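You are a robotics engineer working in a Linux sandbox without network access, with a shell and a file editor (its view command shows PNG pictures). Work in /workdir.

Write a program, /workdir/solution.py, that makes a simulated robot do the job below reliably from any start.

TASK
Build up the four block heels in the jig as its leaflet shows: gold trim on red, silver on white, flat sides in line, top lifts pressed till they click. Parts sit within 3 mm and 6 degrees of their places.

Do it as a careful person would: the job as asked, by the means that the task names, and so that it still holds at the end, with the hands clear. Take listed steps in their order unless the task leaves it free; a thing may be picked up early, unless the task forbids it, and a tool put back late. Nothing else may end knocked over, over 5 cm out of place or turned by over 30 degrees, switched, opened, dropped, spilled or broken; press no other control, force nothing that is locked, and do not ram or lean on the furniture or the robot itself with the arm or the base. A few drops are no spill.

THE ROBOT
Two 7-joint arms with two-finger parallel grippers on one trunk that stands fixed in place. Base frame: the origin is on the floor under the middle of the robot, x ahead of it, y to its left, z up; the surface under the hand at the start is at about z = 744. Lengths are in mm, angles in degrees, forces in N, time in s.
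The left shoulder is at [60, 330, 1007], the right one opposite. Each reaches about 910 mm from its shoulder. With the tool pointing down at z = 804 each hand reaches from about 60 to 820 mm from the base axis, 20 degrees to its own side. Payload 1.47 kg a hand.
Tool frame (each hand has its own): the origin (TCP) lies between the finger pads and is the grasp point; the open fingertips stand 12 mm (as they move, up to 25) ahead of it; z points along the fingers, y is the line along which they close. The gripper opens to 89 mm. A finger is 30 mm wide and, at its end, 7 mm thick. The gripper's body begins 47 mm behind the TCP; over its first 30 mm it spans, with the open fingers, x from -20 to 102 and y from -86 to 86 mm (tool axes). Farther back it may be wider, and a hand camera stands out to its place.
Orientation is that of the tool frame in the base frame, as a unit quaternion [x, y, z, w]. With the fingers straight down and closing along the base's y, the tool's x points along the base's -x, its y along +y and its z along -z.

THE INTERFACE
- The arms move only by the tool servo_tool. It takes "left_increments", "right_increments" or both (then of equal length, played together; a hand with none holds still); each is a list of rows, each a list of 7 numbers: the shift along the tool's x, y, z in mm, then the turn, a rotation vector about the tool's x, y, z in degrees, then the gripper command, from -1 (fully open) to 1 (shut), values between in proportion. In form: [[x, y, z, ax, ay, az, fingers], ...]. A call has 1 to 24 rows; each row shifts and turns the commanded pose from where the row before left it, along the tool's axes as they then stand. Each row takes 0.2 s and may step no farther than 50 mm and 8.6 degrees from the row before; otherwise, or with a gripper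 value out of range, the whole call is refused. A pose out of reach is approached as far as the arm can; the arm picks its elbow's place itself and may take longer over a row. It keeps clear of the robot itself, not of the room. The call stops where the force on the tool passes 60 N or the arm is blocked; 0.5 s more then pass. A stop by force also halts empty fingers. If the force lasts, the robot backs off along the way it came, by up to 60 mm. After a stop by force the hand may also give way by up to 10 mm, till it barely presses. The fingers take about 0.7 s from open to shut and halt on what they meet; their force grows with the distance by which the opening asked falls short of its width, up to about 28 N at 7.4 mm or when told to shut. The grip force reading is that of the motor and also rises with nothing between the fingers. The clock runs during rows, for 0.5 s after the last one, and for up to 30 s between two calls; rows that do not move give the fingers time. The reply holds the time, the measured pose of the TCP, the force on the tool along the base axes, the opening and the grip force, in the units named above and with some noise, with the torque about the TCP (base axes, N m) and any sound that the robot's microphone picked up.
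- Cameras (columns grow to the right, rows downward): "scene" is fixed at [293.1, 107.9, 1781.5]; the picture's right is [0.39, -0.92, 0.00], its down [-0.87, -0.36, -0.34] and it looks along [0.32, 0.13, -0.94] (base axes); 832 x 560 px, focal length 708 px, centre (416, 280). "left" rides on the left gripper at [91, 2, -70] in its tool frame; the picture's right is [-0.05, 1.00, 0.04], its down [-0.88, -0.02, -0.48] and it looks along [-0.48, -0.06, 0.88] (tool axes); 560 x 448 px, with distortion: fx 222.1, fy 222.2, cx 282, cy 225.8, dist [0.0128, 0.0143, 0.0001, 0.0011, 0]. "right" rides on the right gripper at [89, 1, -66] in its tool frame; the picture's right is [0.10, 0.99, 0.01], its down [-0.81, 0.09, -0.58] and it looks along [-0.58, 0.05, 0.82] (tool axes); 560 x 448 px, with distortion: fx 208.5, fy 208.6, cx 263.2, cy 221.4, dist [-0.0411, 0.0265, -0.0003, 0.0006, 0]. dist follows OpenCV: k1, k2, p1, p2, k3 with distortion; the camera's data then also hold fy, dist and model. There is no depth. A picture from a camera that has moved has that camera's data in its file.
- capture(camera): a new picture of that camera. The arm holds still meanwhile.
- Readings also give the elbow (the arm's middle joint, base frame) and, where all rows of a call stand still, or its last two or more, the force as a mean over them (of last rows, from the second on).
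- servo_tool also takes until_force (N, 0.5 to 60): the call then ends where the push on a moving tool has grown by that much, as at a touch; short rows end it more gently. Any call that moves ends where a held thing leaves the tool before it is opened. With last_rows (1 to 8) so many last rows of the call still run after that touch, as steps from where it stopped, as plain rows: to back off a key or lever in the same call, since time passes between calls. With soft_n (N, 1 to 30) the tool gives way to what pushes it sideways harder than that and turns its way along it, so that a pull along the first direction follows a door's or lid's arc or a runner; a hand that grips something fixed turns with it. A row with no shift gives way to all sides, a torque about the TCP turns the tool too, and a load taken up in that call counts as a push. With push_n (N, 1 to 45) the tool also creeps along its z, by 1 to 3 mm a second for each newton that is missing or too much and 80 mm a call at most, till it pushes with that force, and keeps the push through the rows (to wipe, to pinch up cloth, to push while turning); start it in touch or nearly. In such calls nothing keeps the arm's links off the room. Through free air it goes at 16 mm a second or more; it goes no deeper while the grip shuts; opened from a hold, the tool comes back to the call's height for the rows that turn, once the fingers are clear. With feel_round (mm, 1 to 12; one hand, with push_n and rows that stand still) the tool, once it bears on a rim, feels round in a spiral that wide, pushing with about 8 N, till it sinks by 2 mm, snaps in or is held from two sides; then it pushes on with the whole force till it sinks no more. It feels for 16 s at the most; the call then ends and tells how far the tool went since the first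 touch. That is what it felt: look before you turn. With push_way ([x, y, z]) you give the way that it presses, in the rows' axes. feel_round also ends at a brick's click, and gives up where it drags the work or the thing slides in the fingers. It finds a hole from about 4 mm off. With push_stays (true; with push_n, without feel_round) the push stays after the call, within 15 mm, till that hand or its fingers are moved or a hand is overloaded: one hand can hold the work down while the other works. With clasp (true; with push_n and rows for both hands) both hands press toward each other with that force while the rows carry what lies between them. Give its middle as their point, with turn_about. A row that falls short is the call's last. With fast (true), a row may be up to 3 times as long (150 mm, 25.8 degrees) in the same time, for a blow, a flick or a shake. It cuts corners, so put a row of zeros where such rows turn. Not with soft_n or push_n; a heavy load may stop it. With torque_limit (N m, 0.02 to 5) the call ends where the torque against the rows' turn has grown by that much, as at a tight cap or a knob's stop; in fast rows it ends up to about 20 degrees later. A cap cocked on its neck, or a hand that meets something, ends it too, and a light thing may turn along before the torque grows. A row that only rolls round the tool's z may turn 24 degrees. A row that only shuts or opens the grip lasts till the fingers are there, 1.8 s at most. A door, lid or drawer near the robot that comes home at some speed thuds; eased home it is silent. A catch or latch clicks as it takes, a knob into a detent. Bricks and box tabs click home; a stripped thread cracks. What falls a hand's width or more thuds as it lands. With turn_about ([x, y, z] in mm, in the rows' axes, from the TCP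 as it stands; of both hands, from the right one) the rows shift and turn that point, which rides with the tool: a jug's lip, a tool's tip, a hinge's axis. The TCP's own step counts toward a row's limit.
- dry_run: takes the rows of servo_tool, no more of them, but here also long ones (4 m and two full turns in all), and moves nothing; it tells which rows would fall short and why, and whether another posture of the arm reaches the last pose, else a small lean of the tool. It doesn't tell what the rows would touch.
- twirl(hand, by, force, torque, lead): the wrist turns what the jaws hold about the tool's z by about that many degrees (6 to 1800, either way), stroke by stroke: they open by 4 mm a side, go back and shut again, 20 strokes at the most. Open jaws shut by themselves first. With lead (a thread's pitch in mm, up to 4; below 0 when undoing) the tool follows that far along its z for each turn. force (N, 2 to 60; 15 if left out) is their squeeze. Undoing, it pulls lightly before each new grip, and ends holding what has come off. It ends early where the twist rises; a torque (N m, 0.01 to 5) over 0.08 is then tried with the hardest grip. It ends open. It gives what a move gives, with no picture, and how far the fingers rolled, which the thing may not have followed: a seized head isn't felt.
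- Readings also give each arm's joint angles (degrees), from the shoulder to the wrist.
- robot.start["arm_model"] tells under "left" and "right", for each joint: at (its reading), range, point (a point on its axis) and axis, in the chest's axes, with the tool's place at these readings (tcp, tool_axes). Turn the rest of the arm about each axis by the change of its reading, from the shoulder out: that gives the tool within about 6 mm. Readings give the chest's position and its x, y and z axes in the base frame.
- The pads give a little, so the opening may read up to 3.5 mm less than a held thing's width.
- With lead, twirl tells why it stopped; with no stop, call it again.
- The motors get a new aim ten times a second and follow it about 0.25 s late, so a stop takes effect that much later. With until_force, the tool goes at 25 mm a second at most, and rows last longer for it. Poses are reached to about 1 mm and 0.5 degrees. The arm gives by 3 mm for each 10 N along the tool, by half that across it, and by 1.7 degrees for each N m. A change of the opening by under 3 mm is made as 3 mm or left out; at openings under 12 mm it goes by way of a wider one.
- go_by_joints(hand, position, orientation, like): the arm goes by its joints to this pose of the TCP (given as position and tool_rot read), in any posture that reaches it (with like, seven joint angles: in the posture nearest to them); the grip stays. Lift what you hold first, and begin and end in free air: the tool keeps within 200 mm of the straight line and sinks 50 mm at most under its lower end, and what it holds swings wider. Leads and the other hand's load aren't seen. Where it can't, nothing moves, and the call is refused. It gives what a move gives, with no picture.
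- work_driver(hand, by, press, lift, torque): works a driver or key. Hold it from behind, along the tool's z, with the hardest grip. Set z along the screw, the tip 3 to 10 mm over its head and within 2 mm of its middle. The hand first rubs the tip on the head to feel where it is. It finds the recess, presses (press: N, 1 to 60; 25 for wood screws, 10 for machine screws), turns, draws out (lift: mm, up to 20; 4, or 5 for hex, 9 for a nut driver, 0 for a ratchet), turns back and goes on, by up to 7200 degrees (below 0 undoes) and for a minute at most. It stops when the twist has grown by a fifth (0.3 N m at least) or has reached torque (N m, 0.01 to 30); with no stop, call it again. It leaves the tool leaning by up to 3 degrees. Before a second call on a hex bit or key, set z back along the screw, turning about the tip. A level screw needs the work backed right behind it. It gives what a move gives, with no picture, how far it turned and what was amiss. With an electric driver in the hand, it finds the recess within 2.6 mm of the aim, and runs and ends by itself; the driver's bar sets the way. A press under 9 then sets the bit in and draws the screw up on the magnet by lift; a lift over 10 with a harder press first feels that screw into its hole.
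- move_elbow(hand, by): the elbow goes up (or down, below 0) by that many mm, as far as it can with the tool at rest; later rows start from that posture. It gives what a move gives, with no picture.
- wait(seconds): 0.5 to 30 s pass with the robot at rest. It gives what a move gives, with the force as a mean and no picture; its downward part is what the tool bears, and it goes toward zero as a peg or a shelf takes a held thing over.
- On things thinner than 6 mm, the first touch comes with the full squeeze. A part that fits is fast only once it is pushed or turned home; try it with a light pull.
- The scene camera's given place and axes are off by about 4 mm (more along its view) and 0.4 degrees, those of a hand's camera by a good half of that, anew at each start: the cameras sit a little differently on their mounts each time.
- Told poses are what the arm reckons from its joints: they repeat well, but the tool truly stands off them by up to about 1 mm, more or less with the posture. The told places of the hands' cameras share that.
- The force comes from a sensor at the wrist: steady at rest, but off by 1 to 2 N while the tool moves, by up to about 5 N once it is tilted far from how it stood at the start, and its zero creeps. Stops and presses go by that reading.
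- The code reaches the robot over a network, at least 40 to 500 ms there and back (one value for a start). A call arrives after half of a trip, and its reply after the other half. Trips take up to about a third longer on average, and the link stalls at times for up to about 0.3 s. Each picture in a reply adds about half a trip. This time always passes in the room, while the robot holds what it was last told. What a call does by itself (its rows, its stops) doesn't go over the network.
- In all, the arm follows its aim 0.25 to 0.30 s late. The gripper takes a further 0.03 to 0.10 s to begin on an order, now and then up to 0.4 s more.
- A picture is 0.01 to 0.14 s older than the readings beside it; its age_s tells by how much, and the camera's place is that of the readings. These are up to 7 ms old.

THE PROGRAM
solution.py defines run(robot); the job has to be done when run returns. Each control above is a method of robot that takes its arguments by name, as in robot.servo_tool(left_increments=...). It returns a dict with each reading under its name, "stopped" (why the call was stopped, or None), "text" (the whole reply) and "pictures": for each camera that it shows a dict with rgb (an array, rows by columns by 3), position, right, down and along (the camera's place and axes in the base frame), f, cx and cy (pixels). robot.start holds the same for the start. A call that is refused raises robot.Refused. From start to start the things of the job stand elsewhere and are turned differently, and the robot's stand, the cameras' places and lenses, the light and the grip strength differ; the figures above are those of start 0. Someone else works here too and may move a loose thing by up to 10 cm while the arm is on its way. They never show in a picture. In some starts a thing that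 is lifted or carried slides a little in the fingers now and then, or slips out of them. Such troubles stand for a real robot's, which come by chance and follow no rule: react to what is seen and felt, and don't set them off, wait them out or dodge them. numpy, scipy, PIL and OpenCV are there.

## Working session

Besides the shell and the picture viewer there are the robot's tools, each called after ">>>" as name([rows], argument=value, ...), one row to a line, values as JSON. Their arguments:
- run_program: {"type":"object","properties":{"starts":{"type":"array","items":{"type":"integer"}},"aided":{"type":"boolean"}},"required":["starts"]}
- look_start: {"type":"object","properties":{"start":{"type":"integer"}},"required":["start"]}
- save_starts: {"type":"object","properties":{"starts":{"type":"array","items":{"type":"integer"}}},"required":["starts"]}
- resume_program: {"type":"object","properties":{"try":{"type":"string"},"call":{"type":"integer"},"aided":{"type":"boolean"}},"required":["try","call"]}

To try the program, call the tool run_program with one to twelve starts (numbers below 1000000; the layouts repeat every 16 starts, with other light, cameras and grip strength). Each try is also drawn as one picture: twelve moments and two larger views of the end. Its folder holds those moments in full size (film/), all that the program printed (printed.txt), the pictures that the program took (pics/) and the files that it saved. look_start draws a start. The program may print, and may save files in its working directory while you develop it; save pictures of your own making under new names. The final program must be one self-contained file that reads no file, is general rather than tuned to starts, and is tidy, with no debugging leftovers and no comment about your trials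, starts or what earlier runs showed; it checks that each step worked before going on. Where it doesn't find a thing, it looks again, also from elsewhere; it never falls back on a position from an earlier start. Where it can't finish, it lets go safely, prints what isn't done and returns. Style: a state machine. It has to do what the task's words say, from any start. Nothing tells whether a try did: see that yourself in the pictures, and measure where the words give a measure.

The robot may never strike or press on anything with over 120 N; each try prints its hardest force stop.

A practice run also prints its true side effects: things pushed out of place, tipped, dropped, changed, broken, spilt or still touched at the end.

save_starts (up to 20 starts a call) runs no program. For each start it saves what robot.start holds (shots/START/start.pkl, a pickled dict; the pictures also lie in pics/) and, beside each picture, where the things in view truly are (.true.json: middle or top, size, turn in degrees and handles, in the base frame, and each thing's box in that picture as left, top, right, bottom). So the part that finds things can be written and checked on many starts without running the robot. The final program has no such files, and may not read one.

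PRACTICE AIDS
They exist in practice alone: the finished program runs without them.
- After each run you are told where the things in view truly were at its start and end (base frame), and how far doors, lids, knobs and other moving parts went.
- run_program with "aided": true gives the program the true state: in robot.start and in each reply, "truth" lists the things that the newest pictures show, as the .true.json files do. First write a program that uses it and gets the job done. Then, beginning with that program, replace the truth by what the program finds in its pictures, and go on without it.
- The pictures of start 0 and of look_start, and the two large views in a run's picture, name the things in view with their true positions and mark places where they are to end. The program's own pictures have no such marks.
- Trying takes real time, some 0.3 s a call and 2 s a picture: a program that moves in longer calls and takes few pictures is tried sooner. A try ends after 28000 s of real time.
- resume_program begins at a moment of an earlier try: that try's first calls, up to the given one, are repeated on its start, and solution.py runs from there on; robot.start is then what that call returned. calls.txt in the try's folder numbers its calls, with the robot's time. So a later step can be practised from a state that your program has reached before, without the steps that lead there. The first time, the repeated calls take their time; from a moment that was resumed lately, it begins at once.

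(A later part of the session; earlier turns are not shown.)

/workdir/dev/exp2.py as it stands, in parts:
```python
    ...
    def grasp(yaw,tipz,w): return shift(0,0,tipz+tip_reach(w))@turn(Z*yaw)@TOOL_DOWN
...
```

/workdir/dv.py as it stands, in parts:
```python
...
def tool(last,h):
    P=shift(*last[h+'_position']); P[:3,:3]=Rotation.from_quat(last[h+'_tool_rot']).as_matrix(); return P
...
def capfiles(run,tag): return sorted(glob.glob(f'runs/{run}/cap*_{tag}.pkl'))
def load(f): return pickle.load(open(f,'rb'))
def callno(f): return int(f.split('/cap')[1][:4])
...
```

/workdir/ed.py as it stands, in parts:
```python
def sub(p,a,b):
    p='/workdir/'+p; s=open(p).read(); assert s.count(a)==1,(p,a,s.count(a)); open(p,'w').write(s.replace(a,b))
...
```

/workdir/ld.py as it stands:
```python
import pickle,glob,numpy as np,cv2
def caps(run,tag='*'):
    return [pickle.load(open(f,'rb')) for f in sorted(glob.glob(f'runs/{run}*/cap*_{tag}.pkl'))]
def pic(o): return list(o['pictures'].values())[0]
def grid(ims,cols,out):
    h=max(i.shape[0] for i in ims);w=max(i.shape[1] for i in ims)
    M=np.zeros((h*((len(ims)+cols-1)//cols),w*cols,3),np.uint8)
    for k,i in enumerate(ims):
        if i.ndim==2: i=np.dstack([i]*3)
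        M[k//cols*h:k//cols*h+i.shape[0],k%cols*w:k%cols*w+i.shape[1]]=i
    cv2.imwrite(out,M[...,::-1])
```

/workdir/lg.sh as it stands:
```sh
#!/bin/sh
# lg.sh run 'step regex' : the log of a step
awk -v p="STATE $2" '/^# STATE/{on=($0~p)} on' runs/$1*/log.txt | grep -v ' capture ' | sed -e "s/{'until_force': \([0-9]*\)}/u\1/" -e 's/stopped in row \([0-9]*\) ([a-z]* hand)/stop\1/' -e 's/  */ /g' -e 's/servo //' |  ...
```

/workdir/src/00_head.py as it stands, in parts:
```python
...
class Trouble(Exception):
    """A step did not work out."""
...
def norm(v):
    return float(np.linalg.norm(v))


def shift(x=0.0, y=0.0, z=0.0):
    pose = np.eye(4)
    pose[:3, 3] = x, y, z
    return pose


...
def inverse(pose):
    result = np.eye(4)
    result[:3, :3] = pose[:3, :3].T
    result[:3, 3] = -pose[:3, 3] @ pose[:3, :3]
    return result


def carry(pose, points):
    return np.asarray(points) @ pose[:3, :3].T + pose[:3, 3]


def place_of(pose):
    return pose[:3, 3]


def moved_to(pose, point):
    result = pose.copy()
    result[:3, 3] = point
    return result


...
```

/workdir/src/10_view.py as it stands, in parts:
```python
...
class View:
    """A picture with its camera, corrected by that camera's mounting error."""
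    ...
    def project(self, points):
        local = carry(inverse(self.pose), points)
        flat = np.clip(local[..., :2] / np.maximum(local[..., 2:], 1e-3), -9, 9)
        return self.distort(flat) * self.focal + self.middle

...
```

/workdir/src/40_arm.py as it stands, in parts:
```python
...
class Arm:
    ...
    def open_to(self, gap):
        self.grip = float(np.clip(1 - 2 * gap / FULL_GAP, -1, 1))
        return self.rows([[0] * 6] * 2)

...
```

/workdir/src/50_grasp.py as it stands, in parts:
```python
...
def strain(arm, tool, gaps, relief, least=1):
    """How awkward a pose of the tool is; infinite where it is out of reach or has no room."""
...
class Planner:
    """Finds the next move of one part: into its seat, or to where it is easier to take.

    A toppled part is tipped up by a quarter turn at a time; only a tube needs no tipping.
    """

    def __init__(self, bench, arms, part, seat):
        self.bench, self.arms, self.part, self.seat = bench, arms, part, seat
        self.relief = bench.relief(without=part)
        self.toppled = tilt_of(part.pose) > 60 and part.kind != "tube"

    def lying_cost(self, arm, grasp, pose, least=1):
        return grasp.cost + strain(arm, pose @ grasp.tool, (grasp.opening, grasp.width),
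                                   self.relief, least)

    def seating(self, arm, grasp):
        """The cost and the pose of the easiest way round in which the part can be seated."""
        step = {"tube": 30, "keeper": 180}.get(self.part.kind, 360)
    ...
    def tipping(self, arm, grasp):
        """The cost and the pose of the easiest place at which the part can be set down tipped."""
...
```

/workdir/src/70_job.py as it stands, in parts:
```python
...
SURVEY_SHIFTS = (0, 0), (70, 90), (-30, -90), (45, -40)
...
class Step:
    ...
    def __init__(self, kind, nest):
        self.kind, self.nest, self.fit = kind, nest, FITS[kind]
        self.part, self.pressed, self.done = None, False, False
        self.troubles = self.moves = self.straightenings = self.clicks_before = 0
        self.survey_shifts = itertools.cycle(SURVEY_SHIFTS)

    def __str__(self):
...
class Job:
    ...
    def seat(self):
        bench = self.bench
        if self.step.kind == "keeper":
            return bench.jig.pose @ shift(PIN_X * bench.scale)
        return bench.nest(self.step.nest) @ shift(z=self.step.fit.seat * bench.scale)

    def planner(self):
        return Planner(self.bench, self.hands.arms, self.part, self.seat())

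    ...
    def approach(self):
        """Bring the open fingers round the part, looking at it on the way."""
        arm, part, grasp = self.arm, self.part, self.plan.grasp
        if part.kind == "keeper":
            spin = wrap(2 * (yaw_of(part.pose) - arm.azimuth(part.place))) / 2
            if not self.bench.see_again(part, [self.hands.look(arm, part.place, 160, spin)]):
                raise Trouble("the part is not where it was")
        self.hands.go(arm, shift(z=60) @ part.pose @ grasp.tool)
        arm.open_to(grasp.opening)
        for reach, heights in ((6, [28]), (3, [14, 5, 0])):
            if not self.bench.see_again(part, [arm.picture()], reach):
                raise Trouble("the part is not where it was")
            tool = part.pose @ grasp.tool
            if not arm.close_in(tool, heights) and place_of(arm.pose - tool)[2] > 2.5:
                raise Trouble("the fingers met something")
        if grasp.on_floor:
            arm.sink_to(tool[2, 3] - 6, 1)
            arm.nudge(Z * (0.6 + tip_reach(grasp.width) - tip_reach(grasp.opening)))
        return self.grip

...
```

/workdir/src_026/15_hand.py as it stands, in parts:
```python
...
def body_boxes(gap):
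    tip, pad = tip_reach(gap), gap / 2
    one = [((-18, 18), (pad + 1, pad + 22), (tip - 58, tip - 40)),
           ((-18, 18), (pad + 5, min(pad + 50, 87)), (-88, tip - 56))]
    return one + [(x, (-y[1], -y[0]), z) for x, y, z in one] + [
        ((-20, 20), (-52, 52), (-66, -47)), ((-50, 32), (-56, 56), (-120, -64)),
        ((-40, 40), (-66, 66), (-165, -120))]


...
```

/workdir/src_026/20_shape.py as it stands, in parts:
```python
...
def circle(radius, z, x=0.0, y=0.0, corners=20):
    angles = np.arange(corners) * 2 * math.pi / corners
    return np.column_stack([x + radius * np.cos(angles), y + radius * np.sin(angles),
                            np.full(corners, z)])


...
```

View /workdir/runs/027_start50/film.png

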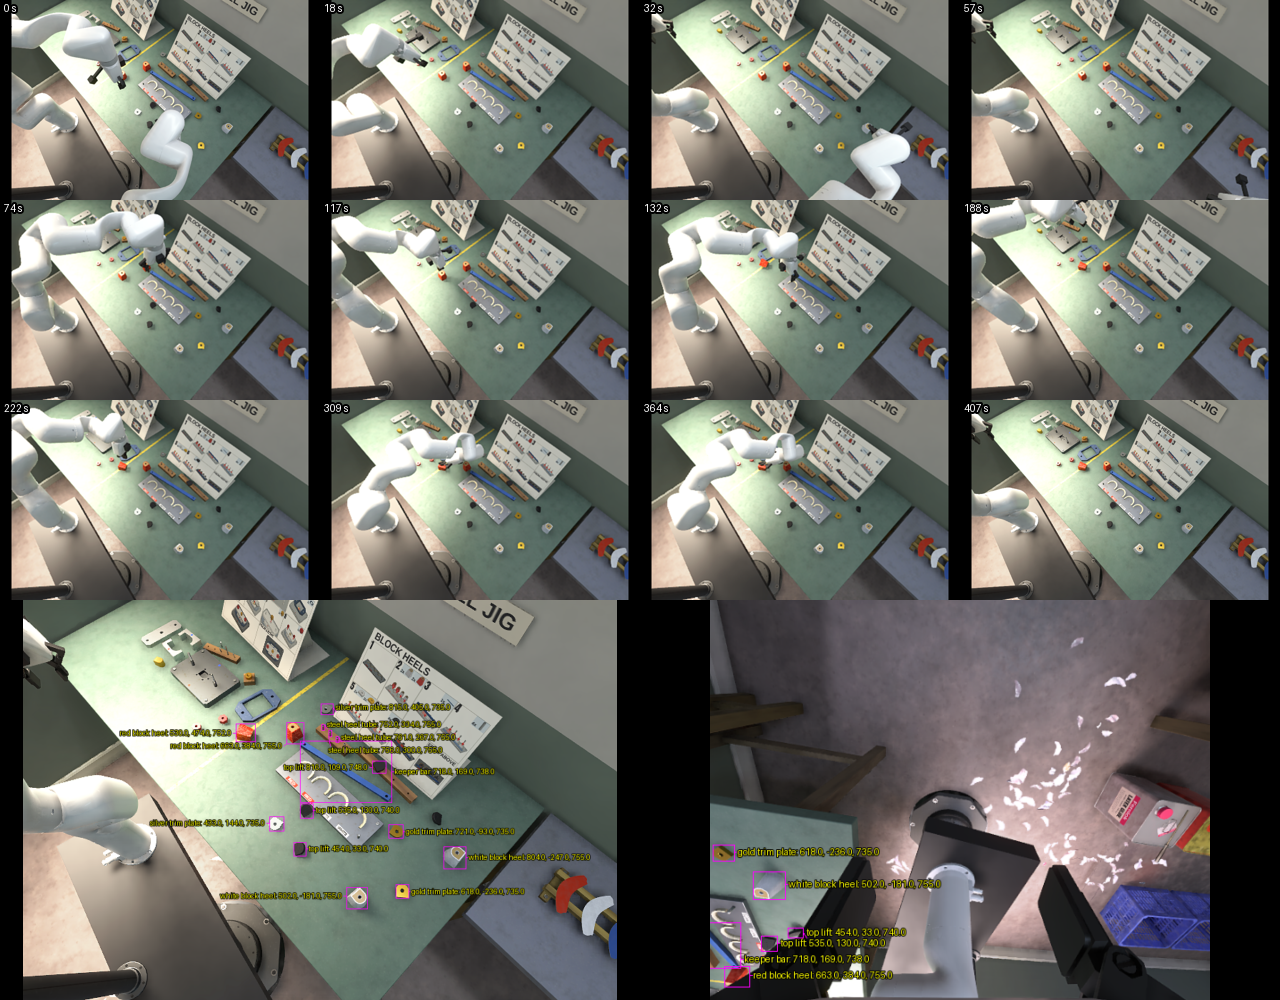

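```bash
cd /workdir && ls runs/027_start50/film; cat up.py; cat dv.py; cat dev/devjob.py
```

```text
00_0s.png
01_18s.png
02_32s.png
03_57s.png
04_74s.png
05_117s.png
06_132s.png
07_188s.png
08_222s.png
09_309s.png
10_364s.png
11_407s.png
import sys
from PIL import Image
def up(src,box,s,out):
    im=Image.open(src).convert('RGB').crop(box)
    im.resize((int(im.width*s),int(im.height*s)),Image.LANCZOS).save(out)
if __name__=='__main__':
    a=sys.argv
    up(a[1],tuple(map(int,a[2:6])),float(a[6]),a[7])
import glob,pickle,sys,time
for _f in sorted(glob.glob('/workdir/src/*.py')): exec(compile(open(_f).read(),_f,'exec'))
from ld import *
np.set_printoptions(precision=2, suppress=True, linewidth=170)
def ortho(v,x0,x1,y0,y1,z,res):
    xs=np.arange(x1,x0,-res);ys=np.arange(y1,y0,-res)
    P=np.stack([*np.meshgrid(xs,ys,indexing='ij'),np.full((len(xs),len(ys)),z)],-1)
    px=v.project(P); return (sample(v.rgb,px)*v.shows(px)[...,None]).astype(np.uint8)
def overlay(view,items,centre=None,r=50,size=300,screens=()):
    if centre is None: c=view.middle
    else: c=view.project(np.array(centre,float))
    x0,y0=c[0]-r,c[1]-r; k=size/(2*r)
    im=cv2.warpAffine(view.rgb,np.array([[k,0,-k*x0],[0,k,-k*y0]]),(size,size),flags=cv2.INTER_CUBIC).clip(0,255).astype(np.uint8)
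    for shape,pose in items:
        _,px,_=edge_pixels(view,shape,pose,screens)
        for p in px: cv2.circle(im,(int(round((p[0]-x0)*k)),int(round((p[1]-y0)*k))),1 if k>2.5 else 0,(0,255,255),-1)
    return im
def tool(last,h):
    P=shift(*last[h+'_position']); P[:3,:3]=Rotation.from_quat(last[h+'_tool_rot']).as_matrix(); return P
def mkview(o,E=None):
    c=list(o['pictures'])[0]; v=View(pic(o),E[c] if E else np.zeros(6)); v.cam=c
    if c!='scene': v.mask_hand(tool(o['last'],c),o['last'][c+'_finger_gap'])
    return v
def startview(s,c):
    st=pickle.load(open(f'shots/{s}/start.pkl','rb')); return mkview({'pictures':{c:st['pictures'][c]},'last':st})
def showmat(v,s=0.6):
    im=v.rgb.copy(); im[v.mat>0]=im[v.mat>0]*0.3+[0,0,150]; im[v.unhidden==0]=im[v.unhidden==0]*.8+[50,0,0]
    return cv2.resize(im.clip(0,255).astype(np.uint8),(336,250),interpolation=cv2.INTER_AREA)
def loadstate(run,before=10**9):
    f=[f for f in sorted(glob.glob(f'runs/{run}/state*.pkl')) if int(f[-8:-4])<=before][-1]
    d=pickle.load(open(f,'rb')); b=Bench(); b.set_jig(d['jig']); b.labels=d['labels']
    b.top=cv2.imdecode(d['top'],0); b.clutter=cv2.imdecode(d['clutter'],0)
    b.things+=[Thing(k,b.scale,p,c) for k,p,c in d['things']]
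    return b,dict(zip(('left','right'),d['E'])),d
def capfiles(run,tag): return sorted(glob.glob(f'runs/{run}/cap*_{tag}.pkl'))
def load(f): return pickle.load(open(f,'rb'))
def callno(f): return int(f.split('/cap')[1][:4])
def note(*a): pass


import traceback
NAMES={'heel':'block heel','keeper':'keeper','tube':'tube','trim':'trim','lift':'lift'}
class DevJob(Job):
    def __init__(s, robot):
        super().__init__(robot); s.robot=robot; s.k=0; globals()['note']=s.note
        names=[n for n in vars(Job) if not n.startswith('_')]
        for name in names[names.index('survey'):]: setattr(s,name,s.wrapped(name,getattr(s,name)))
        if 'RESUME' in globals():
            d=pickle.load(open(RESUME,'rb')); b=s.bench; b.set_jig(d['jig']); b.labels=d['labels']; b.top=cv2.imdecode(d['top'],0); b.clutter=cv2.imdecode(d['clutter'],0)
            b.carved=cv2.imdecode(d.get('carved',d['clutter']),0); b.things+=[Thing(k,b.scale,p,c) for k,p,c in d['things']]
            for t,(i,done) in zip(s.steps,d['steps']): t.part,t.done=b.things[i] if i else None,done
            for a,e in zip(s.hands.arms,d['E']): a.mount_error[:]=e; a.grip=float(np.clip(1-2*a.gap/FULL_GAP,-1,1))
            s.survey=s.choose
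    def wrapped(s,name,f):
        def g():
            s.robot.tag=f'{s.step}'.replace(' ','')+'-'+name; t=time.process_time()
            if name=='choose': s.dump()
            s.robot.note('STATE',s.step,name,'call',s.robot.n)
            try: r=f()
            except Trouble as e: s.robot.note('TROUBLE',s.step,name,e); raise
            if name in('measure_jig','find_parts'): s.robot.note('jig',s.bench.jig.place,round(yaw_of(s.bench.jig.pose),2),'level',round(s.bench.level,2),'scale',round(s.bench.scale,3),*[a.mount_error for a in s.hands.arms],s.bench.labels)
            if name=='find_parts': s.robot.note('found',len(s.bench.things))
            if name=='choose' and r==s.approach: s.robot.note('PLAN',s.step,s.arm.side,s.part.place,f't{tilt_of(s.part.pose):.0f}>{tilt_of(s.plan.goal):.0f} g{s.plan.grasp.good_for}','lean',round(180-tilt_of(s.part.pose@s.plan.grasp.tool)),round(180-tilt_of(s.plan.goal@s.plan.grasp.tool)),'yaw',round(yaw_of(s.plan.grasp.tool)),'final' if s.plan.final else f'RELAY {place_of(s.plan.goal)}')
            return r
        g.__name__=name
        return g
    def dump(s):
        b=s.bench
        d=dict(jig=[*b.jig.place,yaw_of(b.jig.pose),b.scale],labels=b.labels,top=cv2.imencode('.png',b.top)[1],carved=cv2.imencode('.png',b.carved)[1],clutter=cv2.imencode('.png',b.clutter)[1],things=[(t.kind,t.pose,t.colour) for t in b.things[1:]],E=[a.mount_error for a in s.hands.arms],steps=[(b.things.index(t.part) if t.part in b.things else None,t.done) for t in s.steps])
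        pickle.dump(d,open(f'state{s.robot.n:04d}.pkl','wb'))
    def err(s,thing,pose):
        c=[t for t in (s.robot.truth or []) if NAMES.get(thing.kind,'#') in t['name']]
        if not c: return ''
        k=thing.shape.corners; mid=carry(pose,(k.min(0)+k.max(0))/2); t=min(c,key=lambda t:norm(mid-t['centre']))
        return f"true-est {np.round(t['centre']-mid,1)} yaw {wrap(t['yaw']+90-yaw_of(pose)) if thing.kind!='tube' else 0:.1f} tilt {t['tilt']}/{tilt_of(pose):.1f}"
    def note(s,what,*a):
        if what in('seen','held'):
            thing,pose,share,view=a; old=view.tool@s.arm.hold if what=='held' else thing.pose
            d=place_of(pose)-place_of(old); r=turn_of(pose@inverse(old))
            if what=='held': d=d@view.tool[:3,:3]; r=r@view.tool[:3,:3]
            s.robot.note(what,thing.kind,f'share {share:.2f} moved',d,'turned',r.round(1),s.err(thing,pose))
            im=cv2.resize(view.rgb,None,fx=2,fy=2,interpolation=cv2.INTER_CUBIC).clip(0,255).astype(np.uint8)
            for p in edge_pixels(view,thing.shape,pose,s.bench.screens(thing) if what=='seen' else ())[1]: cv2.circle(im,(int(round(2*p[0]+.5)),int(round(2*p[1]+.5))),1,(0,255,255),-1)
            if thing.kind not in('jig','keeper'): im=cv2.getRectSubPix(im,(280,280),tuple(map(float,2*view.project(carry(pose,thing.shape.corners.mean(0))))))
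            cv2.imwrite(f'ov{s.robot.n:04d}_{s.robot.tag}_{what}_{thing.kind}.jpg',im[...,::-1])
        elif what=='lost':
            s.dump()
            cv2.imwrite(f'lost{s.robot.n:04d}.jpg',np.hstack([v.rgb for v in a[0]])[...,::-1].astype(np.uint8))
            s.robot.note('! lost at',a[1].round(),[(t['centre'],t['yaw'],t['tilt']) for t in s.robot.truth or [] if NAMES[s.step.kind] in t['name'] and 'rack' not in t['name'] and norm((t['centre']-a[1])[:2])<130])
        else: s.robot.note(what,*a)
def run(robot):
    robot=Logged(robot)
    try: DevJob(robot).run()
    except Exception: print(traceback.format_exc()[-900:])
```

```bash
cd /workdir && cat > dev/handshape.py <<'E'
from dv import *
from PIL import Image
run='027_start50'
st=pickle.load(open(f'runs/{run}/start.pkl','rb'))
p=dict(st['pictures']['scene']); 
im=np.array(Image.open(f'runs/{run}/film/10_364s.png').convert('RGB')); print(im.shape, [k for k in p])
p['rgb']=im
v=View(p,np.zeros(6))
o=load([f for f in capfiles(run,'heel1-approach') if callno(f)==135][0])
T=tool(o['last'],'left'); print(T)
k=5
c=v.project(place_of(T@shift(z=-100)))
big=cv2.warpAffine(im,np.array([[k,0,-k*(c[0]-90)],[0,k,-k*(c[1]-80)]]),(900,800),flags=cv2.INTER_CUBIC)
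cv2.imwrite('v/a.png',big[...,::-1])
print('heel top in tool axes at stop',carry(inverse(moved_to(T,(545,464.4,776))),circle(18,0,corners=8)+(658,385,780)))
E
python3 -m dev.handshape
```

```text
(400, 640, 3) ['position', 'right', 'down', 'along', 'f', 'cx', 'cy', 'age_s', 'rgb']
[[ -0.34   0.7   -0.63 543.9 ]
 [  0.33   0.72   0.62 464.9 ]
 [  0.88   0.    -0.47 829.1 ]
 [  0.     0.     0.     1.  ]]
heel top in tool axes at stop [[ -66.5    34.51 -133.67]
 [ -60.58   39.95 -122.49]
 [ -54.57   34.85 -111.19]
 [ -51.99   22.19 -106.4 ]
 [ -54.35    9.39 -110.92]
 [ -60.27    3.95 -122.1 ]
 [ -66.28    9.05 -133.4 ]
 [ -68.86   21.71 -138.2 ]]
```

View /workdir/v/a.png

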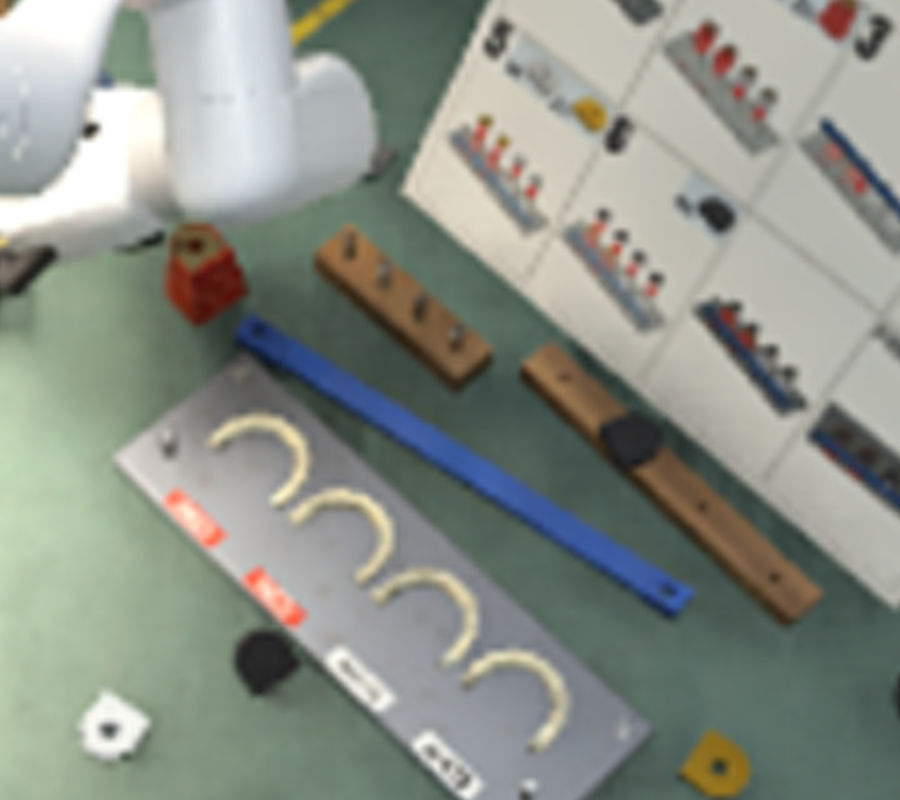

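```bash
cd /workdir && python3 - <<'E'
from ed import *
sub('src/15_hand.py','((-20, 20), (-52, 52), (-66, -47)), ((-50, 32), (-56, 56), (-120, -64)),','((-22, 22), (-54, 54), (-77, -47)), ((-58, 34), (-58, 58), (-130, -77)),')
sub('src/15_hand.py','((-40, 40), (-66, 66), (-165, -120))]','((-44, 44), (-66, 66), (-165, -130))]')
sub('src/50_grasp.py','''    A toppled part is tipped up by a quarter turn at a time; only a tube needs no tipping.
    """

    def __init__(self, bench, arms, part, seat):
        self.bench, self.arms, self.part, self.seat = bench, arms, part, seat
''','''    A toppled part is tipped up by a quarter turn at a time; only a tube needs no tipping.
    Poses of the tool like those that have failed to get the part are shunned.
    """

    def __init__(self, bench, arms, part, seat, failed):
        self.bench, self.arms, self.part, self.seat, self.failed = bench, arms, part, seat, failed
''')
sub('src/50_grasp.py','''        return grasp.cost + strain(arm, pose @ grasp.tool, (grasp.opening, grasp.width),
                                   self.relief, least)
''','''        tool = pose @ grasp.tool
        failures = sum(norm(place_of(tool - other)) < 30 and norm((tool - other)[:3, :3]) < 0.5
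                       for other in self.failed)
        return grasp.cost + 6 * failures + strain(arm, tool, (grasp.opening, grasp.width),
                                                  self.relief, least)
''')
sub('src/70_job.py','Planner(self.bench, self.hands.arms, self.part, self.seat())','Planner(self.bench, self.hands.arms, self.part, self.seat(), self.step.failed)')
sub('src/70_job.py','''        self.survey_shifts = itertools.cycle(SURVEY_SHIFTS)
''','''        self.survey_shifts, self.failed = itertools.cycle(SURVEY_SHIFTS), []
''')
sub('src/70_job.py','''place_of(arm.pose - tool)[2] > 2.5:
                raise''','''place_of(arm.pose - tool)[2] > 2.5:
                self.step.failed.append(tool)
                raise''')
sub('src/70_job.py','''            arm.open_to(grasp.opening)
            raise Trouble("the fingers did not get the part")''','''            arm.open_to(grasp.opening)
            self.step.failed.append(arm.pose)
            raise Trouble("the fingers did not get the part")''')
E
cat src/37_bench.py
```

```text
# ------------------------------------------------------ what is on the bench

SURE_SCORE, SURE_SHARE, SEEN_SHARE = 0.34, 0.64, 0.52
COUNTS = {"tube rack": 1, "lift rack": 1, "keeper": 1, "heel": 4, "tube": 4, "trim": 4, "lift": 4}
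TRIM_FOR = {"red": "gold", "white": "silver"}
STEADY_TILTS = {"heel": (0, HEEL_SIDE_TILT, 180), "tube": (0, 90), "trim": (0, 90),
                "lift": (90, 180)}
ASKEW_TILTS = {"heel": range(10, 180, 20), "tube": (25, 45, 65, 80), "trim": range(10, 90, 17),
               "lift": range(10, 180, 20)}


def clarity(kind):
    """How clearly a kind of part shows its edges; the tubes mirror what is round them."""
    return 0.72 if kind == "tube" else 1.0


def warmth(views, points, percent):
    """How red or golden the warmest few of some points are in most of the best views."""
    return -np.median([np.percentile(sample(view.blueness, view.project(points)), percent)
                       for view in best_views(views, points.mean(0), 5)])


class Bench:
    """What the robot knows of the jig, the parts and the other things."""

    def __init__(self):
        self.scale, self.level = 1.0, ROUGH_LEVEL
        self.jig, self.labels, self.things = None, [], []
        self.top = np.ones(BENCH_HIGH - BENCH_LOW, np.uint8)
        self.carved = self.clutter = self.top * TALLEST
        self.usual_oddities = 0.0

    def all_of(self, kind):
        return [thing for thing in self.things if thing.kind == kind]

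    def lacks(self, kind):
        return len(self.all_of(kind)) < COUNTS[kind]

    def relief(self, without=None):
        things = [thing for thing in self.things if thing is not without]
        return Relief(np.maximum(self.clutter, heights_of(things, self.level)), self.level)

    def screens(self, thing):
        """The bodies that may hide some of a thing."""
        low, high = thing.corners.min(0) - (50, 50, -1), thing.corners.max(0) + 50
        return [other.body for other in self.things if other is not thing
                and np.all((other.corners.max(0) > low) & (other.corners.min(0) < high))]

    def overlaps(self, thing):
        """Whether a thing would reach well into a known one."""
        edges = thing.shape.edges[:, 0]
        core = carry(thing.pose, (edges + edges.mean(0)) / 2)
        return any(shape.holds(carry(inverse(pose), core)).mean() > 0.1
                   for shape, pose in self.screens(thing))

    def nest(self, number):
        return self.jig.pose @ shift(y=(1.5 - number) * NEST_PITCH * self.scale)

    # The jig.

    def set_jig(self, values):
        self.scale, self.level = values[4], values[2] - JIG_THICKNESS * values[4]
        self.jig = Thing("jig", self.scale, upright(values[:3], values[3]))
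        self.things = [self.jig]

    def find_jig(self, views):
        grid = level_grid(BENCH_LOW, BENCH_HIGH, 4, self.level + JIG_THICKNESS / 2)
        grey = blend(views, grid, lambda view: (1 - view.mat) * (np.abs(view.blueness) < 0.35))
        offsets = np.vstack([offsets_within(15, 2.5) + Z * z for z in range(-20, 25, 4)])
        found = []
        for plate, scale in itertools.product(oblongs(grey, grid, 350, 110, 2),
                                              np.arange(0.9, 1.16, 0.05)):
            near = best_views(views, place_of(plate), 3)
            poses = [plate @ turn(Z * yaw) @ shift(6) for yaw in (-2, 0, 2, 178, 180, 182)]
            if len(near) > 1:
                score, pose = search(near, SHAPES["jig"].scaled(scale), poses, offsets)[0]
                found.append((score, [*place_of(pose), yaw_of(pose), scale]))
        if not found or max(found)[0] < 0.28:
            raise Trouble("the jig is not in sight")
        self.set_jig(max(found)[1])

    def calibrate(self, views, mount_errors, height_leeway=12.0):
        """Fit the jig's place and size together with how the cameras sit on their mounts."""
        def sightings(values):
            self.set_jig(values)
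            for error, part in zip(mount_errors, values[5:].reshape(-1, 6)):
                error[:] = part
            return [(view, *self.jig.body) for view in views]

        adjust(sightings, [*self.jig.place, yaw_of(self.jig.pose), self.scale,
                           *np.ravel(mount_errors)],
               [6, 6, height_leeway, 1, 0.03] + [2, 2, 3, 0.25, 0.25, 0.25] * 2,
               (7, 5, 4, 3, 2, 2))

    def read_labels(self, views):
        """The labels of the red nests are red."""
        rim = self.scale * np.array([(x, y, 0) for y in (-18, 18)
                                     for x in np.linspace(LABEL_X[0] + 2, LABEL_X[1] - 2, 4)])
        redness = [warmth(views, carry(self.nest(k), rim), 40) for k in range(4)]
        note("hue", "labels", np.round(redness, 2))
        self.labels = ["red" if red > np.median(redness) else "white" for red in redness]

    # The other things.

    def carve(self, views):
        """Map the bench top and how high things may stand: it is free where the mat shows."""
        grid = level_grid(BENCH_LOW + 1.5, BENCH_HIGH, 4, self.level)
        heights = np.full(grid.shape[:2], TALLEST, np.uint8)
        for height in (0, 1, 6, 12, 18, 25, 32, 40, 50, 60, 75, 90, 110, 130, 150, 175, 200):
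            points, shown, bare = grid[heights == TALLEST] + Z * height, 0, 0
            for view in views:
                pixels = view.project(points)
                shown = shown + view.shows(pixels)
                bare = bare + (view.shows(pixels) & (sample(view.mat, pixels) > 0))
            free = (bare > 1) | ((bare > 0) & (shown < 4) & (height > 0))
            heights[heights == TALLEST] = np.where(free, height, TALLEST)
        self.carved = np.kron(heights, np.ones((4, 4), np.uint8))
        mat = cv2.findNonZero(grown(np.uint8(self.carved == 0), -10))
        if mat is None:
            raise Trouble("the bench is not in sight")
        self.top = cv2.fillConvexPoly(np.zeros_like(self.carved), cv2.convexHull(mat), 1)
        self.map_clutter()

    def map_clutter(self):
        """Map what else stands there: wide things are leaning leaflets, slim ones bottles."""
        heights = self.carved
        heights[(self.top == 0) | (grown(heights_of(self.things, self.level), 5) > 0)] = 0
        leaflets = grown(grown(np.uint8(heights > 40), -50), 75) > 0
        slopes = np.where(leaflets, 2 * np.cumsum(leaflets & (heights > 0), 0), BOTTLE_HEIGHT)
        tall = grown(grown(np.uint8((heights > 100) & ~leaflets), -6), 26)
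        heights = grown(grown(np.uint8(np.minimum(heights, slopes)), -9), 11)
        self.clutter = np.maximum(heights, tall * BOTTLE_HEIGHT)

    def oddities(self, views):
        """A map of the edges that no known thing accounts for, with cells of 4 mm."""
        bodies = [carry(thing.pose, body) for thing in self.things[1:]
                  for body in thing.shape.bodies]

        @functools.cache
        def odd_edges(view):
            edges = (view.edge_maps.max(0) > 181) | (view.edge_maps.min(0) < 75)
            odd = 255 * np.uint8(edges & ~view.cover(bodies, 3))
            for pixel in edge_pixels(view, *self.jig.body)[1]:
                cv2.circle(odd, np.round(pixel).astype(int), 4, 0, -1)
            return cv2.GaussianBlur(odd, (0, 0), 3)

        grids = [level_grid(BENCH_LOW, BENCH_HIGH, 4, self.level + z) for z in (6, 20, 34, 48)]
        maps = [blend(views, grid, odd_edges, lambda odd: cv2.blur(odd, (3, 3))) for grid in grids]
        odd = cv2.GaussianBlur(np.max(maps, 0) / 255, (0, 0), 1.8)
        return np.maximum(odd - 0.5 * ring(odd, 10)[-2], 0) * self.top[cells_of(grids[0])]

    def odd_spots(self, views, point, span):
        """The places round a point where most has changed since the first survey."""
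        grid = level_grid(BENCH_LOW, BENCH_HIGH, 4, self.level)
        nearness = 1 / (1 + ((grid - point)[..., :2] ** 2).sum(2) / span ** 2)
        change = np.float32((self.oddities(views) - 0.8 * self.usual_oddities) * nearness)
        return [grid[at] for at in peaks(change, 5 + span / 60, 5, 0.03)]

    # The parts.

    def match(self, kind, views, poses, reach, askew=False):
        """The score and the thing that fit the pictures best near some poses, if any does."""
        thing = Thing(kind, self.scale, poses[0])
        views, screens = best_views(views, thing.place, 5), self.screens(thing)
        if len(views) < 2:
            return None
        rocking = 8 if askew else 3 if kind == "lift" else 0.1
        leeway = 3, 3, 2 if askew else 0.5, rocking, rocking, 10
        if askew and kind != "tube":
            coarse = [view.halved for view in views[:3]]
            offsets = np.vstack([offsets_within(reach + 5, 2.5) + Z * z for z in (0, 4, 8)])
            poses, reach = [refit(coarse, thing.shape, pose, leeway, (3, 2, 2), screens)[0]
                            for _, pose in search(coarse, thing.shape, poses, offsets)[:60]], 0
        guesses = search(views[:4], thing.shape, poses, offsets_within(reach, 1.5))
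        fits = [refit(views, thing.shape, pose, leeway, (3, 2, 2), screens)
                for _, pose in guesses[:25 if askew else 6]]
        fits = [pose for pose, share in fits if share > SURE_SHARE * clarity(kind)]
        for score, pose in search(views, thing.shape, fits, np.zeros((1, 3)), screens):
            thing.pose = pose
            if score > SURE_SCORE * clarity(kind) - 0.04 * askew and not self.overlaps(thing):
                thing.colour = self.colour_of(thing, views)
                return score - 0.04 * askew, thing
        return None

    def colour_of(self, thing, views):
        """A gold plate that glares white still shows its colour in its hole."""
        if thing.kind == "heel":
            flank = carry(thing.pose, circle(HEEL_TOP, HEEL_HEIGHT / 4) * self.scale)
            return "red" if warmth(views, flank, 25) > 0.55 else "white"
        if thing.kind == "trim":
            face = carry(thing.pose, offsets_within(12, 1) + Z * TRIM_HEIGHT * self.scale)
            return "gold" if warmth(views, face, 5) > 0.4 else "silver"
        return None

    def match_oblongs(self, kind, views, layer, fallen=False):
        """The matches of a long thing among the oblongs of its colour."""
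        width, length, height = np.ptp(SHAPES[kind].corners, axis=0) * self.scale
        grid = level_grid(BENCH_LOW, BENCH_HIGH, 4, self.level + height)
        image = blend(views, grid, lambda view: np.float32(layer(view))) * self.top[cells_of(grid)]
        for top in oblongs(image, grid, length, width, 3 if kind == "keeper" else 8):
            poses = [top @ upright(-Z * height, yaw) for yaw in range(-2, 3)]
            yield self.match(kind, views, poses, 8)
            if fallen:
                props = [shift(z=z) @ turn(X * pitch + Y * roll) for z, pitch, roll
                         in itertools.product(range(6, 36, 6), range(-6, 7, 2), (0, 25, -25))]
                yield self.match(kind, views, [a @ b for a in poses for b in props], 8, askew=True)

    def rests(self, kind):
        """The ways in which a part lies at the origin, grouped by the height of its top."""
        if kind != "lift":
            return [(HEIGHTS[kind], [np.eye(4)])]
        tilted = [shift(z=9.5 * self.scale) @ turn(LIFT_TILT * carry(turn(Z * way), Y))
                  for way in (180, 93, -93, 45, -45, 0)]
        racked = shift(z=LIFT_RACK[2] * self.scale)
        overturned = shift(z=LIFT_HEIGHT * self.scale) @ turn(180 * X)
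        return [(15.0, tilted), (LIFT_RACK[2] + LIFT_HEIGHT, [racked]), (LIFT_HEIGHT, [overturned])]

    def match_rounds(self, kind, views):
        """The matches of a heel or a trim plate at dark holes, or of a lift at black spots."""
        parts = [thing for thing in self.things if thing.kind in HEIGHTS]
        taken = grown(heights_of(parts, self.level), 5) | grown(self.clutter, -30)
        for height, rests in self.rests(kind):
            grid = level_grid(BENCH_LOW, BENCH_HIGH, 2, self.level + height * self.scale)
            if kind == "lift":
                marks, reach = blend(views, grid, lambda view: view.blackness, blots), 12
            else:
                marks, reach = blend(views, grid, lambda view: view.shade, holes), 4
            for at in peaks(marks * (self.top * (taken == 0))[cells_of(grid)], 12, 24, 0.2):
                poses = [upright((*grid[at][:2], self.level), yaw) @ shift(*-5 * rest[:2, 2]) @ rest
                         for yaw in range(0, 360, 15) for rest in rests]
                yield self.match(kind, views, poses, reach)

    def match_fallen(self, kind, views, spot):
        """The matches of a part that rests or leans anyhow on whatever there is round a spot."""
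        heights = heights_of(self.things, self.level)[cells_of(spot + offsets_within(18, 1))]
        floors = self.level + np.flatnonzero(np.bincount(heights) > 120)
        shape, step = SHAPES[kind].scaled(self.scale), 10 if kind == "tube" else 20
        for floor, askew in itertools.product(floors, (False, True)):
            spins = range(0, 360, 360 if kind == "tube" else 24 if askew else 90)
            poses = []
            for tilt, spin in itertools.product((ASKEW_TILTS if askew else STEADY_TILTS)[kind], spins):
                rest = shape.grounded(turn(Y * tilt) @ turn(Z * spin))
                ways = np.arange(0, 360, step / math.sin(math.radians(tilt)) if askew else step)
                poses += [upright((*spot[:2], floor), way) @ rest for way in ways]
            yield self.match(kind, views, poses, 15, askew)

    def racked_tubes(self, racks):
        """The tubes as they stand in full racks."""
        feet = [self.scale * np.array([0, hole * TUBE_PITCH, TUBE_OVER_BENCH - TUBE_LENGTH])
                for hole in np.arange(-1.5, 2)]
        return [Thing("tube", self.scale, rack.pose @ shift(*foot))
                for rack in racks for foot in feet]

    def holds_tubes(self, rack, views):
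        views, offsets = best_views(views, rack.place, 5), offsets_within(1, 0.5)
        return np.mean([search(views, tube.shape, [tube.pose], offsets, [rack.body])[0][0]
                        for tube in self.racked_tubes([rack])]) > 0.12

    def tube_mouth(self, view, point):
        """Where the top of an upright tube is seen from near by at a point; None if it is not."""
        spot, contrast = dark_spot(view, point, (TUBE_BORE + 0.3) * self.scale)
        return spot if contrast > 0.3 and norm(view.eye - point) < view.focal[0] else None

    def find(self, kind, views, spots=()):
        """Add the best matches of a kind till all are known; at the spots one may have fallen."""
        if not self.lacks(kind):
            return
        if kind == "keeper":
            matches = self.match_oblongs(kind, views, lambda view: view.blueness > 0.3, bool(spots))
        elif "rack" in kind:
            matches = [match for match in self.match_oblongs(kind, views, lambda view: view.wood)
                       if match and (kind != "tube rack" or self.holds_tubes(match[1], views))]
        elif kind == "tube":
            matches = [(1, tube) for tube in self.racked_tubes(self.all_of("tube rack"))
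                       if not self.overlaps_kin(tube) and self.see_again(tube, views)]
        else:
            matches = self.match_rounds(kind, views)
        ranked = [(score - norm(thing.place - self.jig.place) / 3000, thing)
                  for score, thing in filter(None, matches)]
        for rank, spot in enumerate(spots if kind in ASKEW_TILTS else ()):
            matches = list(filter(None, self.match_fallen(kind, views, spot)))
            ranked += [(score - norm(thing.place - self.jig.place) / 3000 - 0.02 * (rank + 1), thing)
                       for score, thing in matches]
            if any(score > (SURE_SCORE + 0.06) * clarity(kind) for score, _ in matches):
                break
        for _, thing in sorted(ranked, key=lambda match: -match[0]):
            if self.lacks(kind) and not self.overlaps_kin(thing):
                self.things.append(thing)
        if kind == "tube rack":
            self.things += self.racked_tubes(self.all_of(kind))
        self.map_clutter()

    def overlaps_kin(self, thing):
        """Whether one of its kind is known at a thing's place."""
        width = np.ptp(thing.shape.corners[:, 0])
        return any(norm((other.place - thing.place)[:2]) < 0.7 * width
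                   for other in self.all_of(thing.kind))

    def see_again(self, thing, views, reach=6, yaws=(0, -8, 8)):
        """Bring a thing's pose up to date; tells whether it is still about where it was."""
        if thing.kind == "tube" and tilt_of(thing.pose) < 15:
            top = carry(thing.pose, Z * TUBE_LENGTH * self.scale)
            mouths = [self.tube_mouth(view, top) for view in best_views(views, top, 3)]
            mouths = [mouth for mouth in mouths if mouth is not None]
            thing.pose = shift(*np.mean(mouths or [top], 0) - top) @ thing.pose
            note("seen", thing, thing.pose, len(mouths), views[-1])
            return bool(mouths)
        screens, offsets = self.screens(thing), offsets_within(reach, 0.75)
        ends = carry(thing.pose, thing.shape.bodies[0])
        if not any(view.shows(view.project(ends), 12).any() for view in views):
            offsets = np.outer(np.arange(-reach, reach + 0.1, 0.75), thing.pose[:3, 0])
        poses = [moved_to(turn(Z * yaw) @ thing.pose, thing.place) for yaw in yaws]
        _, pose = search(views, thing.shape, poses, offsets, screens)[0]
        rocking = 2 if 15 < tilt_of(pose) < 60 else 0.05
        leeway = 1.5, 1.5, 0.05 + rocking / 20, rocking, rocking, 5
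        pose, share = refit(views, thing.shape, pose, leeway, (3, 2, 2), screens)
        note("seen", thing, pose, share, views[-1])
        if share < SEEN_SHARE * clarity(thing.kind):
            return False
        thing.pose = pose
        return True

    def see_flat_sides(self, lift, trim, view):
        """Bring up to date how a lift and the plate under it are turned, from their flat side."""
        place = lift.place
        if not self.see_again(lift, [view], 5):
            return False
        edge = Shape(1.5).add_mark(np.array([(-TRIM_RADIUS, y, 0) for y in (-14, 14)]),
                                   closed=False).scaled(self.scale)
        under = -Z * TRIM_HEIGHT * self.scale
        _, pose = search([view], edge, [lift.pose @ upright(under, yaw) for yaw in range(-20, 21)],
                         np.outer(np.arange(-2, 2.1, 0.2), lift.pose[:3, 0]))[0]
        pose, share = refit([view], edge, pose, (1, 1, 0.01, 0.01, 0.01, 5), (2, 2))
        note("seen", trim, pose, share, view)
        trim.pose = moved_to(pose if share > 0.8 else trim.pose, place + under)
        lift.pose = moved_to(lift.pose, place)
        return True
```

```bash
cd /workdir && for s in 51 53 54 55; do echo "== $s"; ./lg.sh 027_start$s 'keeper' 200 | sed -n '/dropped/,$p' | grep '^#' | grep -v 'STATE keeper \(recover\|choose\|sweep\|search\)' | head -24; done; grep -B1 -A0 "lost at" runs/026_start41/log.txt | head
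```

```text
== 51
# ! dropped 0.9
# TROUBLE keeper carry_over let fall
# STATE keeper check call 434
# seen keeper share 0.33 moved [ 0.63 -3.15 -0. ] turned [-0. -0. 0.] true-est [ 50. -26. 47.2] yaw 4.2 tilt 0/0.1
# seen keeper share 0.22 moved [ 0.75 -3.24 -0. ] turned [-0. -0. 0.3] true-est [ 49.9 -25.9 47.2] yaw 3.9 tilt 0/0.1
# TROUBLE keeper check it is not in its place
# ! lost at [567. 79. 742.] [([618.0, 50.0, 809.0], -82.0, 0)]
# ! lost at [652. 228. 742.] []
# ! lost at [520. 148. 742.] []
# ! lost at [640. -80. 742.] []
# ! lost at [648. 180. 742.] []
# ! lost at [668. 60. 742.] [([618.0, 50.0, 809.0], -82.0, 0)]
# TROUBLE keeper sweep the part is not in sight
# ! lost at [512. 148. 742.] []
# ! lost at [ 636. -100. 742.] []
# ! lost at [928. -64. 742.] []
# ! lost at [ 564. -108. 742.] []
# ! lost at [940. 292. 742.] []
# TROUBLE keeper sweep the part is not in sight
# ! lost at [520. 148. 742.] []
# ! lost at [668. 72. 742.] [([618.0, 50.0, 809.0], -82.0, 0)]
# ! lost at [652. -64. 742.] [([618.0, 50.0, 809.0], -82.0, 0)]
# ! lost at [660. 184. 742.] []
# ! lost at [ 624. -112. 742.] []
== 53
# ! dropped 0.9
# TROUBLE keeper carry_over let fall
# STATE keeper check call 342
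# seen keeper share 0.37 moved [ 0.51 3.11 -0. ] turned [ 0. -0. 0.] true-est [ 42.1 -38.4 42.9] yaw -0.1 tilt 0/0.0
# seen keeper share 0.33 moved [ 0.8 -3.4 -0.01] turned [-0. -0. 0.2] true-est [ 41.8 -31.9 42.9] yaw -0.3 tilt 0/0.0
# TROUBLE keeper check it is not in its place
# ! lost at [593. 19. 737.] [([636.0, -16.0, 798.0], -92.0, 0)]
# cost 1.3
# PLAN keeper right [633.82 -75.13 791.94] t0>0 g2 lean 0 0 yaw 90 final
# STATE keeper approach call 355
# seen keeper share 0.68 moved [ 0.03 6.12 -0. ] turned [-0. -0. 0.1] true-est [ 2.1 53. -0.2] yaw 0.0 tilt 0/0.2
# seen keeper share 0.70 moved [0.06 5.27 0. ] turned [-0. 0. -0.1] true-est [ 2.1 47.8 -0.2] yaw 0.1 tilt 0/0.2
# seen keeper share 0.74 moved [0.37 1.56 0. ] turned [-0. 0. 0.] true-est [ 1.7 46.2 -0.2] yaw 0.1 tilt 0/0.2
# STATE keeper grip call 365
# held keeper share 0.64 moved [-0.01 0.37 -0. ] turned [0. 0.6 0.3] true-est [ 1.2 46.9 -0.4] yaw 0.4 tilt 0/0.7
# STATE keeper carry_over call 368
# held keeper share 0.67 moved [ 0.04 -0.01 -0.01] turned [ 0. -1. -0.1] true-est [ 1.3 47.1 -0.9] yaw -0.3 tilt 1/0.9
# seen jig share 0.96 moved [-0.16 0.03 -0.01] turned [ 0. 0. -0.] 
# spot [0. 0.]
# STATE keeper insert call 371
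# left 13.998925922892681
# STATE keeper release call 375
# STATE keeper check call 380
# seen keeper share 0.39 moved [ 0.65 0.38 -0. ] turned [ 0. 0. -0.2] true-est [ 1.1 46.3 11.9] yaw 0.1 tilt 4/0.0
== 54
# ! dropped 0.9
# TROUBLE keeper carry_over let fall
# STATE keeper check call 374
# seen keeper share 0.56 moved [-2.47 -1.88 -0. ] turned [-0. -0. 0.4] true-est [15.5 6.6 44.2] yaw -1.1 tilt 0/0.0
# seen keeper share 0.31 moved [-3.05 -1.59 0. ] turned [-0. -0. -0.] true-est [16. 6.4 44.2] yaw -0.7 tilt 0/0.0
# TROUBLE keeper check it is not in its place
# ! lost at [540. 28. 733.] [([553.0, 33.0, 795.0], -88.0, 0)]
# ! lost at [624. 176. 733.] []
# cost inf
# STATE keeper shove call 418
# TROUBLE keeper shove no hand can get at the part
# ! lost at [538. -81. 733.] [([553.0, 33.0, 795.0], -88.0, 0)]
# ! lost at [ 516. -128. 733.] []
# ! lost at [632. -40. 733.] [([553.0, 33.0, 795.0], -88.0, 0)]
# ! lost at [ 912. -144. 733.] []
# ! lost at [504. -12. 733.] [([553.0, 33.0, 795.0], -88.0, 0)]
# ! lost at [628. -92. 733.] []
# TROUBLE keeper sweep the part is not in sight
# ! lost at [640. -16. 733.] [([553.0, 33.0, 795.0], -88.0, 0)]
# ! lost at [ 640. -100. 733.] []
# ! lost at [636. 68. 733.] [([553.0, 33.0, 795.0], -88.0, 0)]
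# ! lost at [544. 32. 733.] [([553.0, 33.0, 795.0], -88.0, 0)]
# ! lost at [544. -36. 733.] [([553.0, 33.0, 795.0], -88.0, 0)]
# TROUBLE keeper sweep the part is not in sight
== 55
# ! dropped 0.9
# TROUBLE keeper carry_over let fall
# STATE keeper check call 378
# seen keeper share 0.33 moved [-2.96 -0.44 -0. ] turned [ 0. -0. -0.] true-est [125.5 -5.7 -9. ] yaw -2.9 tilt 90/0.0
# seen keeper share 0.29 moved [ 1.01 2.87 -0. ] turned [ 0. -0. 0.2] true-est [121.5 -9. -9. ] yaw -3.1 tilt 90/0.0
# TROUBLE keeper check it is not in its place
# ! lost at [566. -20. 732.] [([689.0, -26.0, 743.0], -90.0, 90)]
# ! lost at [696. 96. 732.] [([689.0, -26.0, 743.0], -90.0, 90)]
# cost 1.8
# PLAN keeper right [691.07 -29.07 734.8 ] t0>0 g2 lean 0 0 yaw 90 final
# STATE keeper approach call 424
# seen keeper share 0.64 moved [0.21 1.63 0. ] turned [-0. -0. 0.1] true-est [-2.3 1.4 1.4] yaw -0.0 tilt 90/0.1
# seen keeper share 0.63 moved [ 0.27 2.35 -0. ] turned [ 0. 0. -0.] true-est [-2.6 -0.9 1.4] yaw 0.0 tilt 90/0.1
# seen keeper share 0.56 moved [-0.25 -2.99 0. ] turned [-0. -0. -0.] true-est [-2.3 2.1 1.4] yaw 0.0 tilt 90/0.1
# STATE keeper grip call 437
# TROUBLE keeper grip the fingers did not get the part
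# ! lost at [691. -28. 732.] [([691.0, -25.0, 743.0], -90.0, 90)]
# cost inf
# STATE keeper shove call 447
# TROUBLE keeper shove no hand can get at the part
# ! lost at [686. -26. 732.] [([691.0, -25.0, 743.0], -90.0, 90)]
# STATE keeper finish call 454
184 capture left keeper-search
# ! lost at [539.  -1. 745.] [([494.0, -8.0, 763.0], -72.0, 4)]
--
323 capture left trim1-search
# ! lost at [476.  63. 745.] [([467.0, 59.0, 750.0], 141.0, 0)]
--
361 capture right trim2-search
# ! lost at [ 606. -206.  745.] [([691.0, -210.0, 750.0], 162.0, 0)]
```

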